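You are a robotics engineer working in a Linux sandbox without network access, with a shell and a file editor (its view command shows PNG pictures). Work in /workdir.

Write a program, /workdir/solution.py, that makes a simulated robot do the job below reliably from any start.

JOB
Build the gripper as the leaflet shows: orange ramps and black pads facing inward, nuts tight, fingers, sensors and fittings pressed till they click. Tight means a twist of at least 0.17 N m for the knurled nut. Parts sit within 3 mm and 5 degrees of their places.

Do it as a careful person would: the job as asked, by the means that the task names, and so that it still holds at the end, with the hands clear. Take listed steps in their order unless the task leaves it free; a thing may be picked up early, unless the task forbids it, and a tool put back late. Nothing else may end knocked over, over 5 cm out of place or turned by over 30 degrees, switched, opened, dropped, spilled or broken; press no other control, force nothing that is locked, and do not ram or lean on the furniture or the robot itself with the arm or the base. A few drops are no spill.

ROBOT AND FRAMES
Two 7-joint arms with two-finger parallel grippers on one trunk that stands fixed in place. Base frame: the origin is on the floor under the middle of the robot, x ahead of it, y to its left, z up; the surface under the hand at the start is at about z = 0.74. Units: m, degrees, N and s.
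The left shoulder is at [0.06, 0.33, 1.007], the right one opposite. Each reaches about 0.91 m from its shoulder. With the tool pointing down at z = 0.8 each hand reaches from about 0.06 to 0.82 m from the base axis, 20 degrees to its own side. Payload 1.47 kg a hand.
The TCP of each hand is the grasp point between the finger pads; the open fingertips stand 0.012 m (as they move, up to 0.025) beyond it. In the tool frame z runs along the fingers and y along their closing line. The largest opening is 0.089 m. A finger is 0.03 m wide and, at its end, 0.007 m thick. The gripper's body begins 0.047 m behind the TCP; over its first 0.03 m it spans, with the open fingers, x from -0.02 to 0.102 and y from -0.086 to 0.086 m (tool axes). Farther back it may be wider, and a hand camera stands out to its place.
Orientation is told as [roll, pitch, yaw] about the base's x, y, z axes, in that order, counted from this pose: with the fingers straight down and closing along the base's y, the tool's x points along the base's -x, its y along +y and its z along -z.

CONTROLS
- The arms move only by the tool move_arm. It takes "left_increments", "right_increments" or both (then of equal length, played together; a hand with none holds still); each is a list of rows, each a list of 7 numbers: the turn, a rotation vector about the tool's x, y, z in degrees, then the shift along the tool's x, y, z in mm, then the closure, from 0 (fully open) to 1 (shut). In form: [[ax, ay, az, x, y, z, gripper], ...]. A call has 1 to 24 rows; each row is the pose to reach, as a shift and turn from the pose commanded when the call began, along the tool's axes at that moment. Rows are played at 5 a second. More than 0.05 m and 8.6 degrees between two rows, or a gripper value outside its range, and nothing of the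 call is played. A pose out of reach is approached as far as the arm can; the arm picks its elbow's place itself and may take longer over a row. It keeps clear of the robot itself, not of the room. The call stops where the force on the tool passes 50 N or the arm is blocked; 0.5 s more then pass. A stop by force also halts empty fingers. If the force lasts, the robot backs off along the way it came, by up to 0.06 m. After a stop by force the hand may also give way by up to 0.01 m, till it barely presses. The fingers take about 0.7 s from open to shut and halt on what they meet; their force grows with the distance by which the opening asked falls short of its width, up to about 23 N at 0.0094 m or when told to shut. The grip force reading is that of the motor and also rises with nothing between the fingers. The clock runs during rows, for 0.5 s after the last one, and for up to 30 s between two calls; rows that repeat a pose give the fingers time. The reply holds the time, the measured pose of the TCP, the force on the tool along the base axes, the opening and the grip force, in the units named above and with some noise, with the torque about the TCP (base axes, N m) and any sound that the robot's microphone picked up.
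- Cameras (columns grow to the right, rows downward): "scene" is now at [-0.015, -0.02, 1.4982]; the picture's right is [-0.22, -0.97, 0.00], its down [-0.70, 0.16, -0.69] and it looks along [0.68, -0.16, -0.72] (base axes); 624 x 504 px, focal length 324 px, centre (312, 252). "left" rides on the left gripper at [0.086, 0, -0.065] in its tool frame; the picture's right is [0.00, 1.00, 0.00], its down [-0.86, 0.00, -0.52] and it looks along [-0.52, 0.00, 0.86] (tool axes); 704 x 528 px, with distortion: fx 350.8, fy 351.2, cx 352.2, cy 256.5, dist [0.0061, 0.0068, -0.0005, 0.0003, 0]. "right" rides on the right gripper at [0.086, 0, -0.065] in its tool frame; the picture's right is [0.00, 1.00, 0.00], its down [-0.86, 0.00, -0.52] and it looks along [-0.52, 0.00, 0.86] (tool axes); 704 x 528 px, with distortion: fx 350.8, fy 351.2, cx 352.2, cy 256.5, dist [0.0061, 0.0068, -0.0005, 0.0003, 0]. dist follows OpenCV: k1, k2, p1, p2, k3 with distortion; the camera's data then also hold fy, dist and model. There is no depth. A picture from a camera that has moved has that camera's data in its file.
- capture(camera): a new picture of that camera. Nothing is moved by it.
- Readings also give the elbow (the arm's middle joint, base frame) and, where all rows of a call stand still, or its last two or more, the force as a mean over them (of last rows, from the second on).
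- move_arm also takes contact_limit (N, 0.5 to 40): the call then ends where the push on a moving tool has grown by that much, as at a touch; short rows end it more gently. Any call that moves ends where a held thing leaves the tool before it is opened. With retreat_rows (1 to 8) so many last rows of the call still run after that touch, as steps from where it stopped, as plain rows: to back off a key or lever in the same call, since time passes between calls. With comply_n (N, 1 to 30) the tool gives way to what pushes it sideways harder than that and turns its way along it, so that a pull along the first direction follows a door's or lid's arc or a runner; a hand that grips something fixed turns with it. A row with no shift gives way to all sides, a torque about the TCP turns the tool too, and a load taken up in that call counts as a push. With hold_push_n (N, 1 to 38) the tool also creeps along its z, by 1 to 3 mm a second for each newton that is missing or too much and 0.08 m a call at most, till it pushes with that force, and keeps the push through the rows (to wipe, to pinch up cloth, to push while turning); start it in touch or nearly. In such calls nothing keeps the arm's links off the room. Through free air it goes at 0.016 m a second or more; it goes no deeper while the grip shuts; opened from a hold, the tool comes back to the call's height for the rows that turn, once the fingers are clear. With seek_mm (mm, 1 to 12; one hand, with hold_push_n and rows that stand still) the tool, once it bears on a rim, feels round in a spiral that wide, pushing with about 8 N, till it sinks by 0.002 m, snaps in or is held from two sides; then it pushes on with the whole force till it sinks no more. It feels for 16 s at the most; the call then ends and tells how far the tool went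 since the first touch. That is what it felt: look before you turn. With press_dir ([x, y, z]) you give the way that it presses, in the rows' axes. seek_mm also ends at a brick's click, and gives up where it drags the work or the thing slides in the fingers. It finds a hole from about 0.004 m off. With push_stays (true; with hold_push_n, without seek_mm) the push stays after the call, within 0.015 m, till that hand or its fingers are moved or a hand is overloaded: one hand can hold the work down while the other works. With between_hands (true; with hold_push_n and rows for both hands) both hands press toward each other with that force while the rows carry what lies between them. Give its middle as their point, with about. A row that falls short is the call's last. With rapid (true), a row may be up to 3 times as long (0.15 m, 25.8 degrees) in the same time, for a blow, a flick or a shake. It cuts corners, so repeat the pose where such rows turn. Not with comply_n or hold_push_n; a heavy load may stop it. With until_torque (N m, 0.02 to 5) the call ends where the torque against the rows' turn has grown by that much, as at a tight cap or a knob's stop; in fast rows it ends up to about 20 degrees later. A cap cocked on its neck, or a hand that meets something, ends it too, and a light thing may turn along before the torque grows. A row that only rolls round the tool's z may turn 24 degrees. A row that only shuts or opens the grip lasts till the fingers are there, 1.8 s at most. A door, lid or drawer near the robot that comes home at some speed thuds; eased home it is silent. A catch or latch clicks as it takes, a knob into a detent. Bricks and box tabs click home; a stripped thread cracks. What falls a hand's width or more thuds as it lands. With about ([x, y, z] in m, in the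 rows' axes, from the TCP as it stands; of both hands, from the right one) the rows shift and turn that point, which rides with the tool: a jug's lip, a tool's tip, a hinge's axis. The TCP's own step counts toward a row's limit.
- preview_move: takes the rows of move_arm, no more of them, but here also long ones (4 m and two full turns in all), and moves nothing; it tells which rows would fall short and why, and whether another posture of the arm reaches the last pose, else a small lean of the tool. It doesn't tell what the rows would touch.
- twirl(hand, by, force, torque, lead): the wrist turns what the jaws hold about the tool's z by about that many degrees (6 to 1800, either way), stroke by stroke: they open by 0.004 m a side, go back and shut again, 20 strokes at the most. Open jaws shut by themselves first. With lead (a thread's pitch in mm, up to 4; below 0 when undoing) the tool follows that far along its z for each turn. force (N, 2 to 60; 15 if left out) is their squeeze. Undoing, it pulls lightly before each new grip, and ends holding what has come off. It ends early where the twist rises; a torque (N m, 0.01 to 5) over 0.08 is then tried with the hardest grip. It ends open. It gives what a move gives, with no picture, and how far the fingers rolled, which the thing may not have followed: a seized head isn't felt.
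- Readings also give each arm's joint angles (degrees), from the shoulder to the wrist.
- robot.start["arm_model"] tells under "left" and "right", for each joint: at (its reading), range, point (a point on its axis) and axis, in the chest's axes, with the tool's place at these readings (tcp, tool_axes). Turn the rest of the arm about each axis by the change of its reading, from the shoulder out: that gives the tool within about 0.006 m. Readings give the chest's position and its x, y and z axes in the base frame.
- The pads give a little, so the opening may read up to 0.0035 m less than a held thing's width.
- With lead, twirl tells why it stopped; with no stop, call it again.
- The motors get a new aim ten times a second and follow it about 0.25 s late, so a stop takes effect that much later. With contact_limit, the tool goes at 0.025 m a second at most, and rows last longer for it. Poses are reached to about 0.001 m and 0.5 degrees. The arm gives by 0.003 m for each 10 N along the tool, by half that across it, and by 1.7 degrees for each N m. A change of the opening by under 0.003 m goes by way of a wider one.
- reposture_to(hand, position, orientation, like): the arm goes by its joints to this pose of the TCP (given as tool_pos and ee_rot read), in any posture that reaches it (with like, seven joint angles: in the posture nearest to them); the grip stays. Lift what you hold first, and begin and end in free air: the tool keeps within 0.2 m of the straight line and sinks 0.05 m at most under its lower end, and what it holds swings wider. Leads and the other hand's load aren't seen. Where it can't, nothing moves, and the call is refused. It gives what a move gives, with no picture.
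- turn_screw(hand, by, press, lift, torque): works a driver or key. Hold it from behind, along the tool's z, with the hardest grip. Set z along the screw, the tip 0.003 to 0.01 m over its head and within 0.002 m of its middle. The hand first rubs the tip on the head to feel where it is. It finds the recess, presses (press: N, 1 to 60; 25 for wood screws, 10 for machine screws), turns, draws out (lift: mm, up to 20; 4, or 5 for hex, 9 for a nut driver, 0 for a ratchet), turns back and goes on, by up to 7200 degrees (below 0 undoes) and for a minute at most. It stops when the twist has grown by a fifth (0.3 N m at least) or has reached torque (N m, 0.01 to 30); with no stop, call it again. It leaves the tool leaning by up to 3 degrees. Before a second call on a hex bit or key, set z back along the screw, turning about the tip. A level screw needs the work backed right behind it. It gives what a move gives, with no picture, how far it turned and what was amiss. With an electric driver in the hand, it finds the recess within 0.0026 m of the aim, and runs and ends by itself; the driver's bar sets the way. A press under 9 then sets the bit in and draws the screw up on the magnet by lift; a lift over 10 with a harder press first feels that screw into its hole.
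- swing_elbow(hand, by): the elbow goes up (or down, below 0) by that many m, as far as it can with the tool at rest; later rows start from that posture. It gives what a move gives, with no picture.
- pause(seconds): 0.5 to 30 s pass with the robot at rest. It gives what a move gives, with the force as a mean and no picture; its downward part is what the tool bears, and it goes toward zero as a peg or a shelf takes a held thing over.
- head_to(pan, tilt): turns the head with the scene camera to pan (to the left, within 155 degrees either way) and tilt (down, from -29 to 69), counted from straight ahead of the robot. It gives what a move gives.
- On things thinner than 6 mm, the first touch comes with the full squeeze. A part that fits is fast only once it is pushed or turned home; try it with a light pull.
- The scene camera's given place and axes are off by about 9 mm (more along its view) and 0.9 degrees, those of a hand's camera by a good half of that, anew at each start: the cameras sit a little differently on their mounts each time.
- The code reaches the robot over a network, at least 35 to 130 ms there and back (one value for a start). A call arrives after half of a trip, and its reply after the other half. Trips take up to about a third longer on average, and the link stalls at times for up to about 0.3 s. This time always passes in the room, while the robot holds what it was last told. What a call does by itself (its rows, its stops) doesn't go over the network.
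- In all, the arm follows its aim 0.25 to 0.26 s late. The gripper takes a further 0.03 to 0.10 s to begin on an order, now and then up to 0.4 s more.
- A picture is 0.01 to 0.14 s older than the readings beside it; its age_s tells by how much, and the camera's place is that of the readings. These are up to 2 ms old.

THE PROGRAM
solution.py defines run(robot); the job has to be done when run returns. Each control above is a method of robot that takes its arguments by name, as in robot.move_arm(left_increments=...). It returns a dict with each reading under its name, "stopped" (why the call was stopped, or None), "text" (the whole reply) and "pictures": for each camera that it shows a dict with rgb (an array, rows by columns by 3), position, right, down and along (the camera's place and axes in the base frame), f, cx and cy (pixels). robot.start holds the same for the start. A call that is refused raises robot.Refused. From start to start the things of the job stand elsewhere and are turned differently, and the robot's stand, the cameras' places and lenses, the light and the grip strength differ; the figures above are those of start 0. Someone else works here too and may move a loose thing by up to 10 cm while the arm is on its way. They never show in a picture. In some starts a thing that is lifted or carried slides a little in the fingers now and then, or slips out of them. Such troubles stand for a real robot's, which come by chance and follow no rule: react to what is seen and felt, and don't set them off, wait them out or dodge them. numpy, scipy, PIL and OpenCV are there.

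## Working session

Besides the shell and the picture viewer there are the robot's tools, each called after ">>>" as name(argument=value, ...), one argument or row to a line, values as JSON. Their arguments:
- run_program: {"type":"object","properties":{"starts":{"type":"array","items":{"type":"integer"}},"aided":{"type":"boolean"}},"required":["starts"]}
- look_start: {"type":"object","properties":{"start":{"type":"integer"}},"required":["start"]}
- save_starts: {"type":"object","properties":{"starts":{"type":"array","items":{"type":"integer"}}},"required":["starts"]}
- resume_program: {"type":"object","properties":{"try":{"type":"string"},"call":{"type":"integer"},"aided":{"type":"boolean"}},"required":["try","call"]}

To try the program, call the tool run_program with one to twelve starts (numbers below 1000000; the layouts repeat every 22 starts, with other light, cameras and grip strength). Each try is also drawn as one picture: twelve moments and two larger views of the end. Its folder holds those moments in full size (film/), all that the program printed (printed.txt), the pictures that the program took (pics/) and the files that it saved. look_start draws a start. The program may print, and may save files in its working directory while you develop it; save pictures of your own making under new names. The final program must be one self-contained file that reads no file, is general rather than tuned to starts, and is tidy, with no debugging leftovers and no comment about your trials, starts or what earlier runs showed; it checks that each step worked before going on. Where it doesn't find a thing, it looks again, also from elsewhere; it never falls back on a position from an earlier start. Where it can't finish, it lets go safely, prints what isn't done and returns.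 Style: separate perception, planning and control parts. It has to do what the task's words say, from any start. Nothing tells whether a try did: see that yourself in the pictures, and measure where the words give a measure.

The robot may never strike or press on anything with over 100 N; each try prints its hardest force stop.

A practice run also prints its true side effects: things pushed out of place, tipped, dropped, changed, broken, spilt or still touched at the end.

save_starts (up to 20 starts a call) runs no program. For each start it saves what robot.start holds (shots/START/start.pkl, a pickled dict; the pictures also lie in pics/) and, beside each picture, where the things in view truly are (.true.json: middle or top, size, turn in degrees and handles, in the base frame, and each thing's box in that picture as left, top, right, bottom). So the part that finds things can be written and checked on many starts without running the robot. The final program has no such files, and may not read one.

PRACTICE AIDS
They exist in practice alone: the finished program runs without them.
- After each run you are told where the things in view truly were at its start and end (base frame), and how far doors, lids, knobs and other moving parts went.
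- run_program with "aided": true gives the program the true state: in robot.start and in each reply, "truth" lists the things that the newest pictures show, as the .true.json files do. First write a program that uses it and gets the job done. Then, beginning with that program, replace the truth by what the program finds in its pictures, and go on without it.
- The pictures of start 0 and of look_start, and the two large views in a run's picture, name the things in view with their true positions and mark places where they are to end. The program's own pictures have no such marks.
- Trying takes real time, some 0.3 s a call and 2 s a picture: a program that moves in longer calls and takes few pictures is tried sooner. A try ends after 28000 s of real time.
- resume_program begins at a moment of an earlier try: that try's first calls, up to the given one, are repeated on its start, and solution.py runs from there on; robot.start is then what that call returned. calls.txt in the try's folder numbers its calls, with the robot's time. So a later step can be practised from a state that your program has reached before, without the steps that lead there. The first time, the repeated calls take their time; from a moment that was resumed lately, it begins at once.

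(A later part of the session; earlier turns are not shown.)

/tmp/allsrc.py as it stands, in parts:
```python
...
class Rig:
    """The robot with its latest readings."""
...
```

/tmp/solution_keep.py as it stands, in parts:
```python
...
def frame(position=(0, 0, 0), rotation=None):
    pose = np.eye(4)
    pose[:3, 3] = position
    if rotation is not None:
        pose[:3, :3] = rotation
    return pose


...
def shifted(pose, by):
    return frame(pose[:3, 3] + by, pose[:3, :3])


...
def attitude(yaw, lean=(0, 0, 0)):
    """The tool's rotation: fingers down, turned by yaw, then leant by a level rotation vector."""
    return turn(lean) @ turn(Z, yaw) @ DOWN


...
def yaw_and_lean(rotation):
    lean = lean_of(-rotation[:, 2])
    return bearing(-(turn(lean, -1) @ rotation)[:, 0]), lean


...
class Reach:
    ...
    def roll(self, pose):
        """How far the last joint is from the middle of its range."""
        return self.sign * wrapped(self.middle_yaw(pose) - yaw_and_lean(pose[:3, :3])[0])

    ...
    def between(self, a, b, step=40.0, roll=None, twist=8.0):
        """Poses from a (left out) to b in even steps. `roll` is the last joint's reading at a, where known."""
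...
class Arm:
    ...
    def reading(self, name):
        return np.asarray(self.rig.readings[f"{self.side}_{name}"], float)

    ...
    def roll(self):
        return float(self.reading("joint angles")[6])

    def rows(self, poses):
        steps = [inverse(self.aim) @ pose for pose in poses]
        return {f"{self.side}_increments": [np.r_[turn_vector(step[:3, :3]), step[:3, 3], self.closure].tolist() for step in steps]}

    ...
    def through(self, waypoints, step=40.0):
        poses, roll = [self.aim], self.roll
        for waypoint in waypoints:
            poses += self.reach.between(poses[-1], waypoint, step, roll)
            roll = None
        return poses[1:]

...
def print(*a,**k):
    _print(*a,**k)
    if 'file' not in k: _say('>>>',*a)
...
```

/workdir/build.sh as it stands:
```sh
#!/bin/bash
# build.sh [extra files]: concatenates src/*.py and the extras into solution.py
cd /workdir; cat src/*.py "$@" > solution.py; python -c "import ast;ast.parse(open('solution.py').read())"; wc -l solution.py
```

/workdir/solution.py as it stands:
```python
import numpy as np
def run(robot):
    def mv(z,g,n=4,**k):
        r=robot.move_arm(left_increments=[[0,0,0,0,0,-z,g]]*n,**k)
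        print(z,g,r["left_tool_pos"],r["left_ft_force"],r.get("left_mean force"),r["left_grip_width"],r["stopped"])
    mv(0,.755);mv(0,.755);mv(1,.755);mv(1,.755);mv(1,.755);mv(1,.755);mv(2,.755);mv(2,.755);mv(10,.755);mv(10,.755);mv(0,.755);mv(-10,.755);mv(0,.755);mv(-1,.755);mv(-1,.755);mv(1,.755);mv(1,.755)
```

```bash
cd /workdir && grep -n preview runs/020_start12/calls.txt | tail -9; cut -c1-200 runs/020_start7/trace.txt | grep -v "joints allow a turn about the tool's z of\": \[[-0-9., ]*\]}$" | head -150
```

```text
121:121 229.1 s preview_move
166:166 317.8 s preview_move
167:167 318.0 s preview_move
168:168 318.2 s preview_move
169:169 318.4 s preview_move
170:170 318.6 s preview_move
171:171 318.8 s preview_move
172:172 318.9 s preview_move
173:173 319.1 s preview_move
   4.6      l reposture_to {} F[ 0.4  0.2 -0.7] w88.8 g0.1  
   9.7      r reposture_to {} F[-0.2 -0.8  0.1] w88.9 g0.0  
  48.1      r reposture_to {} F[-0.1  0.1  0.3] w88.9 g0.1  
  74.6 MAP 16 views (to #18) body [ 629.95 -140.13  739.98] 0.01: 14/14 []
  74.6 MOVE piston: right piston at [-154.29  225.68   11.4 ] up1.00 w22/32 lean0 u0 way[0. 0. 1.] st512/529 roll-7/-4 -> seat
  93.0      l reposture_to {} F[-0.8 -0.4 -0.4] w88.8 g0.0  
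  97.7    locate #19  d[ 0.19 -0.38] a0.0 like 0.84 edge 0.80 j[-104  -37  142   97   27   56  -46]
 102.5    locate #20  d[ 0.04 -0.54] a0.0 like 0.88 edge 0.81 j[-106  -43  146   97   30   49  -49]
 104.4    grip 21.9 g24.5 F[-0.5  0.  -0.4]
 112.1    held #21 piston shift[-1.44  0.11  1.3 ] across 0.13 along 1.94 pitch 0.1 support 0.75 j[-127  -42  136   91   32   61  -46]
 115.3      r move_arm {'contact_limit': 6} rel.goal [1.56 0.93 4.8 ] F[ 0.  -0.1 -0.2] w21.9 g24.9 stopped in row 4 (right hand): TOUCH {"right joints allow a turn about the tool's z of": [230.0, -14
 116.8      r move_arm {'contact_limit': 12} rel.goal [1.66 0.53 4.  ] F[-0.3  0.3  0. ] w21.9 g24.7 stopped in row 4 (right hand): TOUCH {"right joints allow a turn about the tool's z of": [230.0, -1
 130.1      r move_arm {'seek_mm': 3} rel.goal [-1.34 -1.17 -1.1 ] F[-0.6  0.2  0.9] w21.9 g25.6 stopped in row 4 (right hand): it sank and bears again, or is held from two sides {"right joints allow 
 134.7    seated #22 piston True edge [0.57, 0.51, 0.47, 0.4] colour 0.90
 134.7 MOVE left jaw: right jaw at [-103.8  -216.94   18.5 ] up1.00 w12/22 lean0 u0 way[0. 0. 1.] st393/541 roll-37/-46 -> seat
 141.5      r reposture_to {} F[0.  0.7 0.2] w32.0 g0.2  
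 144.1    locate #23  d[-0.52 -0.79] a0.1 like 0.75 edge 0.71 j[-71  28  72 125 -35  51 -35]
 149.1    locate #24  d[0.36 0.44] a0.0 like 0.70 edge 0.80 j[-62  34  60 126 -44  44 -30]
 151.0    grip 12.0 g24.7 F[ 0.6  0.1 -0.1]
 158.5    held #25 jaw shift[ 0.46  0.01 -0.87] across 0.29 along -0.94 pitch 1.6 support 0.82 j[-20  50  59  87 -45  69 -44]
 161.9      r move_arm {'contact_limit': 6} rel.goal [0.06 0.38 0.21] F[ 0.6 -0.6  1.1] w12.0 g24.6 stopped in row 5 (right hand): TOUCH {"right joints allow a turn about the tool's z of": [240.0, -14
 165.3    seated #26 left jaw True edge [0.76, 0.61, 0.59, 0.42] colour 0.57
 165.3 MOVE right jaw: right jaw at [ 53.33 147.9   18.5 ] up1.00 w20/30 lean10 u-1 way[0. 0. 1.] st590/481 roll29/-10 -> [-68.73 132.49   0.  ]
 171.1    locate #27  d[-0.51 -0.45] a0.3 like 0.89 edge 0.87 j[  4  56  42  69 -42  59  25]
 175.9    locate #28  d[0.33 0.09] a0.0 like 0.77 edge 0.90 j[  4  62  41  70 -46  53  27]
 177.8    grip 19.9 g24.6 F[ 0.   0.  -0.3]
 184.6    held #29 jaw shift[ 0.18  0.15 -0.33] across 0.19 along -0.35 pitch 0.4 support 0.81 j[-17  47  56 105 -47  46  -3]
 187.7      r move_arm {'contact_limit': 3} rel.goal [-0.58  0.74  0.3 ] F[-0.4  0.2 -0.4] w19.9 g24.6 stopped in row 11 (right hand): TOUCH {"right joints allow a turn about the tool's z of": [240.0,
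 191.4 MOVE right jaw: right jaw at [-70.  130.   18.5] up1.00 w12/22 lean0 u0 way[0. 0. 1.] st521/521 roll-7/128 -> seat
 193.1    locate #30  d[-0.18  0.15] a0.1 like 0.76 edge 0.73 j[ -9  46  55  92 -40  64  -6]
 197.8    locate #31  d[0.17 0.04] a0.2 like 0.62 edge 0.83 j[ -7  51  51  94 -45  58  -4]
 199.8    grip 12.2 g24.5 F[ 0.2 -0.2 -0.5]
 210.6    held #32 jaw shift[ 0.28  0.06 -0.6 ] across 0.23 along -0.62 pitch 0.8 support 0.72 j[ -8  33  29  95 -19  57 117]
 218.1    seated #33 right jaw True edge [0.82, 0.62, 0.7, 0.49] colour 0.41
 218.1 MOVE left bush: right bush at [47.94 90.46  8.  ] up1.00 w16/26 lean0 u0 way[0. 0. 1.] st603/556 roll2/-27 -> seat
 223.6    locate #34  d[-0.23 -0.52] a0.0 like 0.99 edge 1.00 j[  0  59  45  63 -40  72  -3]
 228.3    locate #35  d[ 0.05 -0.24] a0.0 like 0.98 edge 0.98 j[  0  65  44  65 -44  66  -2]
 230.3    grip 16.2 g25.0 F[ 0.5  0.3 -0.4]
 237.3    held #36 bush shift[ 0.16  0.14 -0.23] across 0.15 along -0.27 pitch 0.4 support 0.89 j[-11  50  54  81 -41  70 -28]
 240.9      r move_arm {'contact_limit': 6} rel.goal [-0.37  0.08 22.6 ] F[ 0.4 -1.1  0.7] w16.2 g24.8 stopped in row 6 (right hand): TOUCH {"right joints allow a turn about the tool's z of": [220.0, 
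 242.2      r move_arm {'contact_limit': 12} rel.goal [-0.17  0.18 22.1 ] F[-0.1 -0.3 -0.3] w16.2 g24.9 stopped in row 4 (right hand): TOUCH {"right joints allow a turn about the tool's z of": [220.0,
 250.4      r move_arm {'seek_mm': 3} rel.goal [-0.67 -1.02 -0.2 ] F[0.2 0.1 0.9] w16.2 g25.2 stopped in row 4 (right hand): it sank and bears again, or is held from two sides {"right joints allow a t
 255.2    seated #37 left bush True edge [0.7, 0.76, 0.53, 0.52] colour 0.81
 255.2 MOVE right bush: right bush at [-80.46 -83.55   8.  ] up1.00 w16/26 lean0 u0 way[0. 0. 1.] st425/509 roll-25/34 -> seat
 258.4    locate #38  d[ 0.2  -0.11] a0.0 like 0.99 edge 0.98 j[-43  30  59 118 -34  50 -24]
 263.1    locate #39  d[-0.53 -0.65] a0.0 like 0.91 edge 0.95 j[-36  37  50 119 -42  44 -20]
 265.1    grip 16.0 g25.2 F[-0.3  0.1 -0.2]
 272.8    held #40 bush shift[ 0.4   0.11 -0.48] across 0.13 along -0.62 pitch 0.2 support 1.00 j[-25  35  44  96 -28  60  29]
 277.8      r move_arm {'contact_limit': 6} rel.goal [-0.36  0.23 -0.2 ] F[-0.2 -0.6  1. ] w16.0 g25.1 stopped in row 13 (right hand): TOUCH {"right joints allow a turn about the tool's z of": [190.0,
 281.1    seated #41 right bush True edge [0.97, 0.52, 0.56, 0.54] colour 0.82
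 281.1 MOVE guide bar: right guide bar at [-151.74   12.08   16.92] up1.00 w36/46 lean1 u0 way[0. 0. 1.] st385/530 roll-32/-49 -> seat
 285.3    locate #42  d[ 0.22 -0.39] a0.1 like 0.96 edge 0.99 j[-42  25  71 127 -34  48 -30]
 290.1    locate #43  d[-0.08 -0.15] a0.0 like 0.94 edge 0.93 j[-33  33  59 128 -45  42 -23]
 292.1    grip 35.6 g24.5 F[ 0.2 -0.1 -0.6]
 298.8    held #44 guide bar shift[-0.08  0.08  0.1 ] across 0.08 along 0.12 pitch 0.2 support 0.93 j[-23  46  57  90 -41  68 -48]
 302.8      r move_arm {'contact_limit': 6} rel.goal [0.35 0.23 0.21] F[-0.2  0.5  1.5] w35.6 g24.8 stopped in row 9 (right hand): TOUCH {"right joints allow a turn about the tool's z of": [270.0, -14
 306.1    seated #45 guide bar True edge [0.88, 0.62, 0.47, 0.3] colour 0.85
 306.1 MOVE left nut: right nut at [71.39 -1.03  8.  ] up1.00 w25/35 lean0 u0 way[0. 0. 1.] st593/559 roll39/3 -> seat
 311.2    locate #46  d[-0.26 -0.31] a0.0 like 0.90 edge 0.85 j[ -4  53  34  68 -29  68  31]
 316.0    locate #47  d[-0.26  0.06] a0.0 like 0.89 edge 0.88 j[ -4  58  34  70 -33  61  32]
 318.3    grip 24.2 g24.7 F[0.6 0.6 0.6]
 325.7    held #48 nut shift[ 0.62  0.09 -0.64] across 0.09 along -0.89 pitch 0.6 support 0.94 j[ -6  46  46  81 -34  68  -1]
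 329.0      r move_arm {'contact_limit': 6} rel.goal [0.72 0.48 4.8 ] F[ 0.   0.  -1.6] w23.3 g24.7 stopped in row 5 (right hand): TOUCH {"right joints allow a turn about the tool's z of": [190.0, -18
 376.9      r twirl {'by': 720, 'torque': 0.23} rel.goal [-0.68 -0.52  2.4 ] F[-0.7  0.   0.2] w35.3 g0.0  {'fingers rolled': 720.0, 'strokes': 6}
 417.3      r twirl {'by': 720, 'torque': 0.23} rel.goal [-0.08 -0.32  2.1 ] F[ 0.1 -0.6  0.3] w35.5 g0.1  {'fingers rolled': 720.0, 'strokes': 5}
 463.7      r twirl {'by': 720, 'torque': 0.23} rel.goal [-0.08 -0.52  0.9 ] F[-0.7 -0.7 -0.9] w35.6 g0.1  {'fingers rolled': 720.0, 'strokes': 5}
 481.9      r twirl {'by': 720, 'torque': 0.23} rel.goal [ 0.52 -0.22  0.1 ] F[ 0.1  0.3 -0.2] w35.6 g0.0 the twist at the wrist rose to the torque asked for {'fingers rolled': 21.0, 'strokes': 2}
 498.9      r twirl {'by': 90, 'torque': 0.23} rel.goal [ 0.12 -0.62 -0.1 ] F[ 0.   0.5 -1.9] w37.7 g0.0 the twist at the wrist rose to the torque asked for {'fingers rolled': 60.0, 'strokes': 2}
 502.0    seated #49 left nut True edge [0.88, 0.34, 0.33, 0.28] colour 0.73
 502.0 MOVE right nut: right nut at [-168.34  164.31    8.  ] up1.00 w25/35 lean0 u0 way[0. 0. 1.] st460/512 roll4/4 -> seat
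 505.9    locate #50  d[ 0.33 -0.5 ] a0.0 like 0.83 edge 0.72 j[ 24  23  19 112 -10  47 -11]
 510.6    locate #51  d[-0.35 -0.17] a0.0 like 0.84 edge 0.77 j[ 26  30  17 113 -13  39  -9]
 512.8    grip 24.4 g24.7 F[-0.4  0.  -0.1]
 520.5    held #52 nut shift[ 0.08  0.18 -0.35] across 0.26 along -0.30 pitch 0.5 support 0.98 j[  6  27   6  98  -3  55 -16]
 523.9      r move_arm {'contact_limit': 6} rel.goal [-0.24 -0.15  5.8 ] F[0.3 0.1 0.6] w24.4 g25.0 stopped in row 6 (right hand): TOUCH {"right joints allow a turn about the tool's z of": [220.0, -19
 564.0      r twirl {'by': 720, 'torque': 0.23} rel.goal [-0.54 -0.25  4.4 ] F[ 0.2  1.4 -0.3] w36.4 g0.1  {'fingers rolled': 720.0, 'strokes': 5}
 609.8      r twirl {'by': 720, 'torque': 0.23} rel.goal [ 0.06 -0.25  2.8 ] F[-0.9 -0.9  0.4] w35.1 g0.1  {'fingers rolled': 720.0, 'strokes': 5}
 656.5      r twirl {'by': 720, 'torque': 0.23} rel.goal [-0.54 -0.65  0.1 ] F[-1.1 -0.6  0.3] w35.5 g0.0  {'fingers rolled': 720.0, 'strokes': 5}
 674.1      r twirl {'by': 720, 'torque': 0.23} rel.goal [-0.24 -0.35 -1.3 ] F[-1.1  0.3  0.1] w35.3 g0.1 the twist at the wrist rose to the torque asked for {'fingers rolled': 2.0, 'strokes': 2}
 687.5      r twirl {'by': 90, 'torque': 0.23} rel.goal [ 0.36 -0.35  0.6 ] F[-0.4  0.7  0.2] w37.7 g0.0 the twist at the wrist rose to the torque asked for {'fingers rolled': 2.0, 'strokes': 2}
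 690.6    seated #53 right nut True edge [0.83, 0.4, 0.29, 0.25] colour 0.70
 690.6 MOVE blue fitting: right blue fitting at [-122.52  178.76   13.  ] up1.00 w16/26 lean0 u0 way[0. 0. 1.] st504/497 roll2/45 -> seat
 694.7    locate #54  d[ 0.05 -0.25] a0.0 like 0.91 edge 0.85 j[ 24  30  18 100 -12  52 -13]
 699.5    locate #55  d[ 0.16 -0.32] a0.0 like 0.84 edge 0.85 j[ 25  36  17 101 -14  44 -11]
 701.4    grip 15.4 g24.6 F[0.5 0.3 0.3]
 709.2    held #56 blue fitting shift[ 0.08  0.15 -0.52] across 0.34 along -0.42 pitch 0.2 support 0.83 j[ 17  27   6 102  -3  51  24]
 712.5      r move_arm {'contact_limit': 6} rel.goal [-0.12 -0.07  0.1 ] F[-1.   0.2 -1.4] w15.4 g25.1 stopped in row 5 (right hand): TOUCH {"right joints allow a turn about the tool's z of": [190.0, 
 715.9    seated #57 blue fitting True edge [0.83, 0.58, 0.4, 0.39] colour 0.42
 715.9 MOVE red fitting: right red fitting at [-128.56 -115.1    13.  ] up1.00 w16/26 lean0 u0 way[0. 0. 1.] st372/484 roll3/41 -> seat
 718.6    locate #58  d[-0.15 -0.37] a0.0 like 0.90 edge 0.82 j[  3   7   6 132  -1  42 -20]
 723.6    locate #59  d[-0.15 -0.04] a0.0 like 0.81 edge 0.77 j[  4  16   6 134  -3  31 -18]
 725.6    grip 15.7 g25.3 F[ 0.6 -0.2  0. ]
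 732.6    held #60 red fitting shift[-0.01  0.15 -0.24] across 0.23 along -0.16 pitch 0.1 support 0.80 j[ 12  25   7 106  -4  50  21]
 736.1      r move_arm {'contact_limit': 6} rel.goal [-0.4   0.03  0.  ] F[ 0.3  0.1 -0.2] w15.7 g25.5 stopped in row 5 (right hand): TOUCH {"right joints allow a turn about the tool's z of": [190.0, 
 739.4    seated #61 red fitting True edge [0.86, 0.53, 0.43, 0.35] colour 0.85
 739.4 MOVE left sensor: right sensor at [  59.36 -161.57   14.  ] up1.00 w14/24 lean0 u0 way[0. 0. 1.] st554/512 roll52/48 -> seat
 742.5    locate #62  d[-0.8   0.14] a0.6 like 0.94 edge 1.00 j[ 4 38 -1 84  1 58 29]
 747.5    locate #63  d[-0.31  0.22] a0.3 like 0.75 edge 0.98 j[ 4 44 -1 86  1 50 29]
 749.5    grip 14.1 g24.9 F[ 0.5  0.2 -0.5]
 757.1    held #64 sensor shift[-0.26  0.23  0.29] across 0.23 along 0.39 pitch 1.2 support 0.85 j[19 30  7 98 -5 52 28]
 760.1      r move_arm {'contact_limit': 6} rel.goal [0.31 0.03 5.9 ] F[-0.3 -0.1  0.2] w14.1 g25.0 stopped in row 4 (right hand): TOUCH {"right joints allow a turn about the tool's z of": [180.0, -23
 761.5      r move_arm {'contact_limit': 12} rel.goal [0.21 0.33 5.6 ] F[-1.1  0.3  1.2] w14.1 g25.0 stopped in row 3 (right hand): TOUCH {"right joints allow a turn about the tool's z of": [180.0, -2
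 764.7      r move_arm {'seek_mm': 3} rel.goal [-0.99 -0.17  0.1 ] F[-0.7  1.   0.5] w14.1 g24.9 stopped in row 4 (right hand): it sank and bears again, or is held from two sides {"right joints allow 
 769.9    seated #65 left sensor True edge [0.43, 0.81, 0.34, 0.28] colour 0.67
 769.9 MOVE right sensor: right sensor at [-83.01  28.6   14.  ] up1.00 w14/24 lean10 u-2 way[0. 0. 1.] st414/469 roll45/-10 -> [-80. 130.   0.]
 773.1    locate #66  d[-0.28 -0.21] a0.7 like 0.89 edge 0.98 j[ 19  15   6 123  -9  34  28]
 777.9    locate #67  d[-0.27 -0.25] a0.7 like 0.92 edge 1.00 j[ 20  23   4 124 -12  25  32]
 780.0    grip 13.8 g25.2 F[ 0.5 -0.6  0.5]
 787.8    held #68 sensor shift[-0.19  0.08  0.3 ] across 0.10 along 0.35 pitch 0.1 support 0.90 j[ 12  28  21 110  -7  35 -28]
 791.0      r move_arm {'contact_limit': 3} rel.goal [ 1.25 -0.29  0.01] F[-0.4 -0.5  1.4] w13.8 g24.8 stopped in row 11 (right hand): TOUCH {"right joints allow a turn about the tool's z of": [240.0,
 794.7 MOVE right sensor: right sensor at [-80. 130.  14.] up1.00 w14/24 lean0 u0 way[0. 0. 1.] st509/474 roll-8/37 -> seat
 796.4    locate #69  d[ 1.13 -0.08] a0.2 like 0.92 edge 1.00 j[ 17  31  18  98 -12  53 -24]
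 801.1    locate #70  d[-0.13 -0.35] a0.3 like 0.94 edge 0.95 j[ 19  38  17  99 -14  45 -22]
 803.1    grip 14.1 g25.1 F[ 0.3 -0.3 -0.8]
 810.8    held #71 sensor shift[-0.44  0.08  0.35] across 0.10 along 0.56 pitch 1.8 support 0.87 j[ 10  23   5 109  -2  48  16]
 813.9      r move_arm {'contact_limit': 6} rel.goal [-0.24 -0.47  5.3 ] F[-0.2  0.1  0.8] w14.1 g24.2 stopped in row 4 (right hand): TOUCH {"right joints allow a turn about the tool's z of": [200.0, 
 815.2      r move_arm {'contact_limit': 12} rel.goal [-0.24 -0.27  5.3 ] F[-1.4 -0.1  1.5] w14.1 g25.0 stopped in row 3 (right hand): TOUCH {"right joints allow a turn about the tool's z of": [200.0,
 818.0      r move_arm {'seek_mm': 3} rel.goal [-1.14 -0.17  0.1 ] F[0.6 1.  0. ] w14.1 g24.9 stopped in row 4 (right hand): it sank and bears again, or is held from two sides {"right joints allow a t
 823.1    seated #72 right sensor True edge [0.46, 0.74, 0.41, 0.3] colour 0.63
 823.1 MOVE left finger: right finger at [ 111.73 -191.47   26.  ] up1.00 w22/32 lean0 u0 way[0. 0. 1.] st605/542 roll9/134 -> seat
 826.3    locate #73  d[-0.23 -0.17] a0.5 like 0.77 edge 0.53 j[ -2  51   4  63  -3  66 -12]
 831.1    locate #74  d[-0.02 -0.39] a0.9 like 0.90 edge 0.80 j[ -2  56   3  66  -3  58 -12]
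 833.0    grip 21.8 g25.2 F[ 0.1 -0.3 -0.1]
 841.6    held #75 finger shift[ 0.37  0.05 -1.1 ] across 0.64 along -0.96 pitch 0.1 support 0.64 j[ 31  33 -12  88   8  59 106]
 845.9      r move_arm {'contact_limit': 6} rel.goal [ 0.06  0.05 -0.6 ] F[-0.6  0.1  0.5] w21.8 g24.5 stopped in row 8 (right hand): TOUCH {"right joints allow a turn about the tool's z of": [90.0, -
 849.2    seated #76 left finger True edge [0.68, 0.56, 0.45, 0.32] colour 1.07
 849.2 MOVE right finger: left finger at [119.96  18.01  26.  ] up1.00 w22/32 lean50 u-8 way[0. 0. 1.] st615/442 roll-25/-52 -> [-80. 129.   0.]
 860.5      r reposture_to {} F[-0.3 -0.2 -0.3] w31.6 g0.0  
 865.6    locate #77  d[-0.31 -0.71] a0.6 like 0.86 edge 0.78 j[ -4  79  60  62 -30  26 -45]
 870.5    locate #78  d[0.36 0.11] a0.2 like 0.88 edge 0.80 j[ -2  86  59  59 -30  22 -49]
 872.5    grip 22.1 g25.1 F[-0.6 -0.9  2.4]
 880.1    held #79 finger shift[ 1.75 -0.01 -2.63] across 0.49 along -3.12 pitch 1.4 support 0.98 j[-42  73  68 117 -36  22 -59]
 883.2      l move_arm {'contact_limit': 3} rel.goal [-0.28  0.43  0.27] F[ 0.  -0.3 -0.3] w22.1 g24.7 stopped in row 11 (left hand): TOUCH {"left joints allow a turn about the tool's z of": [130.0, -
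 887.0 MOVE right finger: right finger at [-80. 130.  26.] up1.00 w22/32 lean0 u0 way[0. 0. 1.] st509/522 roll-34/-52 -> seat
 894.7      l reposture_to {} F[ 0.1  0.6 -0.1] w32.5 g0.1  
 898.9    locate #80  d[-0.23  0.46] a0.3 like 0.84 edge 0.69 j[-10  45  55  97 -41  61 -32]
 903.9    locate #81  d[ 0.07 -0.78] a0.2 like 0.90 edge 0.80 j[ -8  51  51  97 -47  56 -29]
 905.9    grip 21.9 g24.9 F[-0.5  0.6  0.1]
 913.3    held #82 finger shift[ 0.02 -0.    0.1 ] across 0.09 along 0.05 pitch 0.9 support 0.75 j[-27  44  57  92 -39  67 -51]
 917.5      r move_arm {'contact_limit': 6} rel.goal [ 0.35 -0.32 -0.4 ] F[ 0.2 -1.2  0.7] w21.9 g25.4 stopped in row 8 (right hand): TOUCH {"right joints allow a turn about the tool's z of": [250.0, 
 920.8    seated #83 right finger True edge [0.52, 0.31, 0.31, 0.29] colour 1.00
 927.9      r reposture_to {} F[ 0.  -0.5  0.1] w31.8 g0.1  
 927.9 >>> The gripper is built.
```

```bash
cd /workdir && cat > /tmp/p.py <<'EOF'

def run(robot):
    rig=Rig(robot);arm=rig.arms[1]
    print(arm.reading('joint angles'),arm.pose)
    B=np.array([630.05,60.04,739.68])
    for yaw in (155,-25):
        g=frame(B+(-105.38,-166.12,42.38),attitude(yaw))
        poses=[arm.aim]
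        for n,w in enumerate([shifted(g,65*Z),g]):
            poses+=arm.reach.between(poses[-1],w,1000,None if n else arm.roll,120)
        print(yaw,arm.reach.roll(g),[round(yaw_and_lean(p[:3,:3])[0]) for p in poses])
        r=robot.preview_move(**arm.rows(poses[1:]));print({k:v for k,v in r.items() if k!='pictures'})
        poses=arm.through([shifted(g,65*Z),g]);print(len(poses))
        poses=[arm.aim]
        for n,w in enumerate([shifted(g,65*Z),g]):
            poses+=arm.reach.between(poses[-1],w,1000,None if n else arm.roll,30)
        r=robot.preview_move(**arm.rows(poses[1:]));print({k:v for k,v in r.items() if k!='pictures'})
EOF
./build.sh /tmp/p.py
cat > /tmp/t.py <<'EOF'
exec(open('/workdir/dev/lib.py').read())
log,seats,body=pickle.load(open('/workdir/runs/020_start7/log.pkl','rb'))
print(body[:3,3])
for e in log[-1:]+log[72:73]:
    for t in e['truth']: print(t)
EOF
python /tmp/t.py
```

```text
1924 solution.py
[ 629.95 -140.13  739.98]
{'name': 'brass piston', 'centre': [0.63, -0.14, 0.804], 'size': [0.022, 0.022, 0.024], 'yaw': 21.0, 'tilt': 0, 'foot_top_z': [0.792, 0.815]}
{'name': 'guide bar', 'centre': [0.63, -0.14, 0.811], 'size': [0.176, 0.036, 0.006], 'yaw': -90.0, 'tilt': 0, 'foot_top_z': [0.808, 0.814]}
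{'name': 'sliding jaw', 'centre': [0.63, -0.169, 0.81], 'size': [0.034, 0.02, 0.037], 'yaw': -90.0, 'tilt': 0, 'foot_top_z': [0.792, 0.829]}
{'name': 'spacer bush', 'centre': [0.63, -0.065, 0.8], 'size': [0.016, 0.016, 0.016], 'yaw': -112.0, 'tilt': 0, 'foot_top_z': [0.792, 0.808]}
{'name': 'sliding jaw', 'centre': [0.63, -0.111, 0.81], 'size': [0.034, 0.02, 0.037], 'yaw': 90.0, 'tilt': 0, 'foot_top_z': [0.792, 0.829]}
{'name': 'gripper finger', 'centre': [0.63, -0.17, 0.841], 'size': [0.024, 0.022, 0.052], 'yaw': -90.0, 'tilt': 0, 'foot_top_z': [0.815, 0.867]}
{'name': 'knurled nut', 'centre': [0.63, -0.216, 0.822], 'size': [0.025, 0.025, 0.016], 'yaw': 175.0, 'tilt': 0, 'foot_top_z': [0.814, 0.83]}
{'name': 'jaw sensor', 'centre': [0.59, -0.196, 0.798], 'size': [0.014, 0.012, 0.028], 'yaw': -90.0, 'tilt': 0, 'foot_top_z': [0.784, 0.812]}
{'name': 'blue air fitting', 'centre': [0.59, -0.121, 0.797], 'size': [0.016, 0.016, 0.026], 'yaw': -11.0, 'tilt': 0, 'foot_top_z': [0.784, 0.81]}
{'name': 'gripper finger', 'centre': [0.63, -0.109, 0.841], 'size': [0.024, 0.022, 0.052], 'yaw': 90.0, 'tilt': 0, 'foot_top_z': [0.815, 0.867]}
{'name': 'knurled nut', 'centre': [0.63, -0.064, 0.822], 'size': [0.025, 0.025, 0.016], 'yaw': 121.0, 'tilt': 0, 'foot_top_z': [0.814, 0.83]}
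{'name': 'jaw sensor', 'centre': [0.59, -0.084, 0.798], 'size': [0.014, 0.012, 0.028], 'yaw': 90.0, 'tilt': 0, 'foot_top_z': [0.784, 0.812]}
{'name': 'red air fitting', 'centre': [0.59, -0.159, 0.797], 'size': [0.016, 0.016, 0.026], 'yaw': 10.0, 'tilt': 0, 'foot_top_z': [0.784, 0.81]}
{'name': 'gripper leaflet', 'centre': [0.907, -0.116, 0.873], 'size': [0.42, 0.193, 0.265], 'yaw': -90.0, 'tilt': 0, 'foot_top_z': [0.74, 1.005]}
{'name': 'battery cover', 'centre': [0.685, 0.55, 0.749], 'size': [0.14, 0.046, 0.019], 'yaw': -90.0, 'tilt': 0, 'foot_top_z': [0.74, 0.759]}
{'name': 'blue relay', 'centre': [0.62, -0.51, 0.76], 'size': [0.021, 0.028, 0.041], 'yaw': -90.0, 'tilt': 0, 'foot_top_z': [0.74, 0.781]}
{'name': 'brass piston', 'centre': [0.63, -0.14, 0.804], 'size': [0.022, 0.022, 0.024], 'yaw': 21.0, 'tilt': 0, 'foot_top_z': [0.792, 0.815]}
{'name': 'guide bar', 'centre': [0.63, -0.14, 0.811], 'size': [0.176, 0.036, 0.006], 'yaw': -90.0, 'tilt': 0, 'foot_top_z': [0.808, 0.814]}
{'name': 'sliding jaw', 'centre': [0.63, -0.169, 0.81], 'size': [0.034, 0.02, 0.037], 'yaw': -90.0, 'tilt': 0, 'foot_top_z': [0.792, 0.829]}
{'name': 'spacer bush', 'centre': [0.63, -0.065, 0.8], 'size': [0.016, 0.016, 0.016], 'yaw': -112.0, 'tilt': 0, 'foot_top_z': [0.792, 0.808]}
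{'name': 'sliding jaw', 'centre': [0.63, -0.11, 0.81], 'size': [0.034, 0.02, 0.037], 'yaw': 91.0, 'tilt': 0, 'foot_top_z': [0.792, 0.829]}
{'name': 'spacer bush', 'centre': [0.63, -0.216, 0.8], 'size': [0.016, 0.016, 0.016], 'yaw': 127.0, 'tilt': 0, 'foot_top_z': [0.792, 0.808]}
{'name': 'gripper finger', 'centre': [0.75, -0.122, 0.766], 'size': [0.024, 0.022, 0.052], 'yaw': -70.0, 'tilt': 0, 'foot_top_z': [0.74, 0.792]}
{'name': 'knurled nut', 'centre': [0.63, -0.216, 0.822], 'size': [0.025, 0.025, 0.016], 'yaw': 175.0, 'tilt': 0, 'foot_top_z': [0.814, 0.83]}
{'name': 'jaw sensor', 'centre': [0.59, -0.196, 0.798], 'size': [0.014, 0.012, 0.028], 'yaw': -90.0, 'tilt': 0, 'foot_top_z': [0.784, 0.812]}
{'name': 'blue air fitting', 'centre': [0.59, -0.121, 0.797], 'size': [0.016, 0.016, 0.026], 'yaw': -11.0, 'tilt': 0, 'foot_top_z': [0.784, 0.81]}
{'name': 'gripper finger', 'centre': [0.742, -0.332, 0.766], 'size': [0.024, 0.022, 0.052], 'yaw': -166.0, 'tilt': 0, 'foot_top_z': [0.74, 0.792]}
{'name': 'knurled nut', 'centre': [0.63, -0.064, 0.822], 'size': [0.025, 0.025, 0.016], 'yaw': 121.0, 'tilt': 0, 'foot_top_z': [0.814, 0.83]}
{'name': 'jaw sensor', 'centre': [0.59, -0.084, 0.798], 'size': [0.014, 0.012, 0.028], 'yaw': 90.0, 'tilt': 0, 'foot_top_z': [0.784, 0.812]}
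{'name': 'red air fitting', 'centre': [0.59, -0.159, 0.797], 'size': [0.016, 0.016, 0.026], 'yaw': 10.0, 'tilt': 0, 'foot_top_z': [0.784, 0.81]}
{'name': 'gripper leaflet', 'centre': [0.907, -0.116, 0.873], 'size': [0.42, 0.193, 0.265], 'yaw': -90.0, 'tilt': 0, 'foot_top_z': [0.74, 1.005]}
{'name': 'blue relay', 'centre': [0.62, -0.51, 0.76], 'size': [0.021, 0.028, 0.041], 'yaw': -90.0, 'tilt': 0, 'foot_top_z': [0.74, 0.781]}
```

>>> resume_program(
  try="020_start12",
  call=165,
  aided=true,
)

```text
start 12: the program ran to its end; ended at 311 s after 6 calls; force stops 0; side effects: none; picture: runs/025_start12/film.png
truly, at the start (base frame, m): brass piston middle [0.633, -0.063, 0.752], turned 0.0 degrees; guide bar middle [0.478, 0.044, 0.757], turned -88.0 degrees; sliding jaw middle [0.522, -0.105, 0.758], turned -24.0 degrees; spacer bush middle [0.708, 0.272, 0.748], turned -139.0 degrees; sliding jaw middle [0.485, 0.185, 0.758], turned 55.0 degrees; spacer bush middle [0.67, 0.181, 0.748], turned 109.0 degrees; gripper finger middle [0.621, 0.199, 0.766], turned 10.0 degrees; knurled nut middle [0.431, 0.201, 0.748], turned -172.0 degrees; jaw sensor middle [0.555, 0.086, 0.754], turned -111.0 degrees; blue air fitting middle [0.772, 0.119, 0.753], turned 107.0 degrees; gripper finger middle [0.724, 0.181, 0.766], turned -90.0 degrees; knurled nut middle [0.715, 0.068, 0.748], turned 128.0 degrees; jaw sensor middle [0.734, -0.046, 0.754], turned 90.0 degrees; red air fitting middle [0.576, -0.065, 0.753], turned 119.0 degrees
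truly, at the end (base frame, m): brass piston middle [0.63, 0.06, 0.804], turned 30.0 degrees; guide bar middle [0.478, 0.044, 0.757], turned -88.0 degrees; sliding jaw middle [0.522, -0.105, 0.758], turned -24.0 degrees; spacer bush middle [0.708, 0.272, 0.748], turned -139.0 degrees; sliding jaw middle [0.63, 0.088, 0.81], turned 90.0 degrees; spacer bush middle [0.67, 0.181, 0.748], turned 109.0 degrees; gripper finger middle [0.621, 0.199, 0.766], turned 10.0 degrees; knurled nut middle [0.431, 0.201, 0.748], turned -172.0 degrees; jaw sensor middle [0.555, 0.086, 0.754], turned -111.0 degrees; blue air fitting middle [0.772, 0.119, 0.753], turned 107.0 degrees; gripper finger middle [0.724, 0.181, 0.766], turned -90.0 degrees; knurled nut middle [0.715, 0.068, 0.748], turned 128.0 degrees; jaw sensor middle [0.734, -0.046, 0.754], turned 90.0 degrees; red air fitting middle [0.576, -0.065, 0.753], turned 119.0 degrees; blue relay middle [0.62, -0.31, 0.76], turned -90.0 degrees; blue relay middle [0.695, -0.31, 0.76], turned -90.0 degrees
st pose)', 'right hand would fall short': 'row 7, 8, 9, 10 (row 7: joint 7 at its end (1 is at the shoulder); short by 0.003 m and 64.0 degrees; another posture of the arm reaches the last pose)', 'truth': [{'name': 'brass piston', 'centre': [0.63, 0.06, 0.804], 'size': [0.022, 0.022, 0.024], 'yaw': 30.0, 'tilt': 0, 'foot_top_z': [0.792, 0.815]}, {'name': 'guide bar', 'centre': [0.478, 0.044, 0.757], 'size': [0.176, 0.036, 0.006], 'yaw': -88.0, 'tilt': 0, 'foot_top_z': [0.754, 0.76]}, {'name': 'sliding jaw', 'centre': [0.522, -0.105, 0.758], 'size': [0.034, 0.02, 0.037], 'yaw': -24.0, 'tilt': 0, 'foot_top_z': [0.74, 0.777]}, {'name': 'spacer bush', 'centre': [0.708, 0.272, 0.748], 'size': [0.016, 0.016, 0.016], 'yaw': -139.0, 'tilt':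 0, 'foot_top_z': [0.74, 0.756]}, {'name': 'sliding jaw', 'centre': [0.63, 0.088, 0.81], 'size': [0.034, 0.02, 0.037], 'yaw': 90.0, 'tilt': 0, 'foot_top_z': [0.792, 0.829]}, {'name': 'spacer bush', 'centre': [0.67, 0.181, 0.748], 'size': [0.016, 0.016, 0.016], 'yaw': 109.0, 'tilt': 0, 'foot_top_z': [0.74, 0.756]}, {'name': 'gripper finger', 'centre': [0.621, 0.199, 0.766], 'size': [0.024, 0.022, 0.052], 'yaw': 10.0, 'tilt': 0, 'foot_top_z': [0.74, 0.792]}, {'name': 'knurled nut', 'centre': [0.431, 0.201, 0.748], 'size': [0.025, 0.025, 0.016], 'yaw': -172.0, 'tilt': 0, 'foot_top_z': [0.74, 0.756]}, {'name': 'jaw sensor', 'centre': [0.555, 0.086, 0.754], 'size': [0.014, 0.012, 0.028], 'yaw': -111.0, 'tilt': 0, 'foot_top_z': [0.74, 0.768]}, {'name': 'blue air fitting', 'centre': [0.772, 0.119, 0.753], 'size': [0.016, 0.016, 0.026], 'yaw': 107.0, 'tilt': 0, 'foot_top_z': [0.74, 0.766]}, {'name': 'gripper finger', 'centre': [0.724, 0.181, 0.766], 'size': [0.024, 0.022, 0.052], 'yaw': -90.0, 'tilt': 0, 'foot_top_z': [0.74, 0.792]}, {'name': 'knurled nut', 'centre': [0.715, 0.068, 0.748], 'size': [0.025, 0.025, 0.016], 'yaw': 128.0, 'tilt': 0, 'foot_top_z': [0.74, 0.756]}, {'name': 'jaw sensor', 'centre': [0.734, -0.046, 0.754], 'size': [0.014, 0.012, 0.028], 'yaw': 90.0, 'tilt': 0, 'foot_top_z': [0.74, 0.768]}, {'name': 'red air fitting', 'centre': [0.576, -0.065, 0.753], 'size': [0.016, 0.016, 0.026], 'yaw': 119.0, 'tilt': 0, 'foot_top_z': [0.74, 0.766]}, {'name': 'blue relay', 'centre': [0.62, -0.31, 0.76], 'size': [0.021, 0.028, 0.041], 'yaw': -90.0, 'tilt': 0, 'foot_top_z': [0.74, 0.781]}, {'name': 'blue relay', 'centre': [0.695, -0.31, 0.76], 'size': [0.021, 0.028, 0.041], 'yaw': -90.0, 'tilt': 0, 'foot_top_z': [0.74, 0.781]}]}
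```

```bash
cd /workdir && cut -c1-420 runs/025_start12/printed.txt | sed "s/'truth.*//"; cat > /tmp/t.py <<'EOF'
exec(open('/workdir/dev/lib.py').read())
import json
# roll model vs. readings
EOF
python - <<'EOF'
import pickle
d=pickle.load(open('/workdir/shots/0/start.pkl','rb'))
for s in ('left','right'):
    print(s,{k:v for k,v in d['arm_model'][s].items()})
EOF
```

```text
[  2.5  28.9  20.7  87.8  -5.6  62.9 112.9] [[ 3.47572783e-03 -9.99981888e-01  4.91350283e-03  6.30500000e+02]
 [-9.95718632e-01 -3.00695746e-03  9.23870354e-02 -1.16900000e+02]
 [-9.23705874e-02 -5.21357851e-03 -9.95711049e-01  9.23300000e+02]
 [ 0.00000000e+00  0.00000000e+00  0.00000000e+00  1.00000000e+00]]
155 73.72896952690189 [90, 155, 155]
{'stopped': None, 'text': 'every row is in reach', 'every row is in reach': '', 
11
{'stopped': None, 'text': 'every row is in reach', 'every row is in reach': '', 
-25 -106.27103047309811 [90, 172, -107, -25, -25]
{'stopped': None, 'text': 'right hand would fall short: row 3, 4 (row 3: joint 7 at its end (1 is at the shoulder); short by 0.001 m and 9.0 degrees; another posture of the arm reaches the last pose)', 'right hand would fall short': 'row 3, 4 (row 3: joint 7 at its end (1 is at the shoulder); short by 0.001 m and 9.0 degrees; another posture of the arm reaches the last pose)', 
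34
{'stopped': None, 'text': 'right hand would fall short: row 7, 8, 9, 10 (row 7: joint 7 at its end (1 is at the shoulder); short by 0.003 m and 64.0 degrees; another posture of the arm reaches the last pose)', 'right hand would fall short': 'row 7, 8, 9, 10 (row 7: joint 7 at its end (1 is at the shoulder); short by 0.003 m and 64.0 degrees; another posture of the arm reaches the last pose)', 
left {'at': [44.39, -22.73, -9.69, 117.13, -3.75, 85.32, -144.27], 'range': [[-175.0, 175.0], [-116.0, 118.0], [-175.0, 175.0], [-3.0, 181.0], [-175.0, 175.0], [-95.0, 178.0], [-175.0, 175.0]], 'point': [[0.06, 0.33, 0.0], [0.06, 0.33, 0.0], [-0.0209, 0.4092, 0.2702], [0.0194, 0.3821, 0.2902], [0.3045, 0.1831, 0.3394], [0.3045, 0.1831, 0.3394], [0.3662, 0.1387, 0.2423]], 'axis': [[0.0, 0.0, -1.0], [0.6996, 0.7146, 0.0], [0.2761, -0.2703, -0.9223], [0.5787, 0.813, -0.065], [-0.8089, 0.5823, 0.0816], [0.5843, 0.8116, 0.0002], [-0.0001, -0.0002, 1.0]], 'slides': [False, False, False, False, False, False, False], 'tcp': [0.3662, 0.1387, 0.0925], 'tool_axes': [[-1.0, 0.0004, -0.0001], [0.0004, 1.0, 0.0002], [0.0001, 0.0002, -1.0]]}
right {'at': [91.76, -32.28, -58.75, 112.01, -27.23, 86.56, -140.78], 'range': [[-175.0, 175.0], [-116.0, 118.0], [-175.0, 175.0], [-3.0, 181.0], [-175.0, 175.0], [-95.0, 178.0], [-175.0, 175.0]], 'point': [[0.06, -0.33, 0.0], [0.06, -0.33, 0.0], [0.0648, -0.4864, 0.2477], [0.109, -0.462, 0.2623], [0.3995, -0.2708, 0.3105], [0.3995, -0.2708, 0.3105], [0.4584, -0.2228, 0.2135]], 'axis': [[0.0, 0.0, 1.0], [-0.9995, -0.0308, 0.0], [0.0165, -0.5338, 0.8454], [-0.5407, 0.7065, 0.4566], [0.7735, 0.6309, -0.06], [-0.632, 0.7749, -0.0001], [0.0001, -0.0001, -1.0]], 'slides': [False, False, False, False, False, False, False], 'tcp': [0.4584, -0.2228, 0.0637], 'tool_axes':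 [[-1.0, 0.0004, -0.0001], [0.0004, 1.0, -0.0001], [0.0001, -0.0001, -1.0]]}
```

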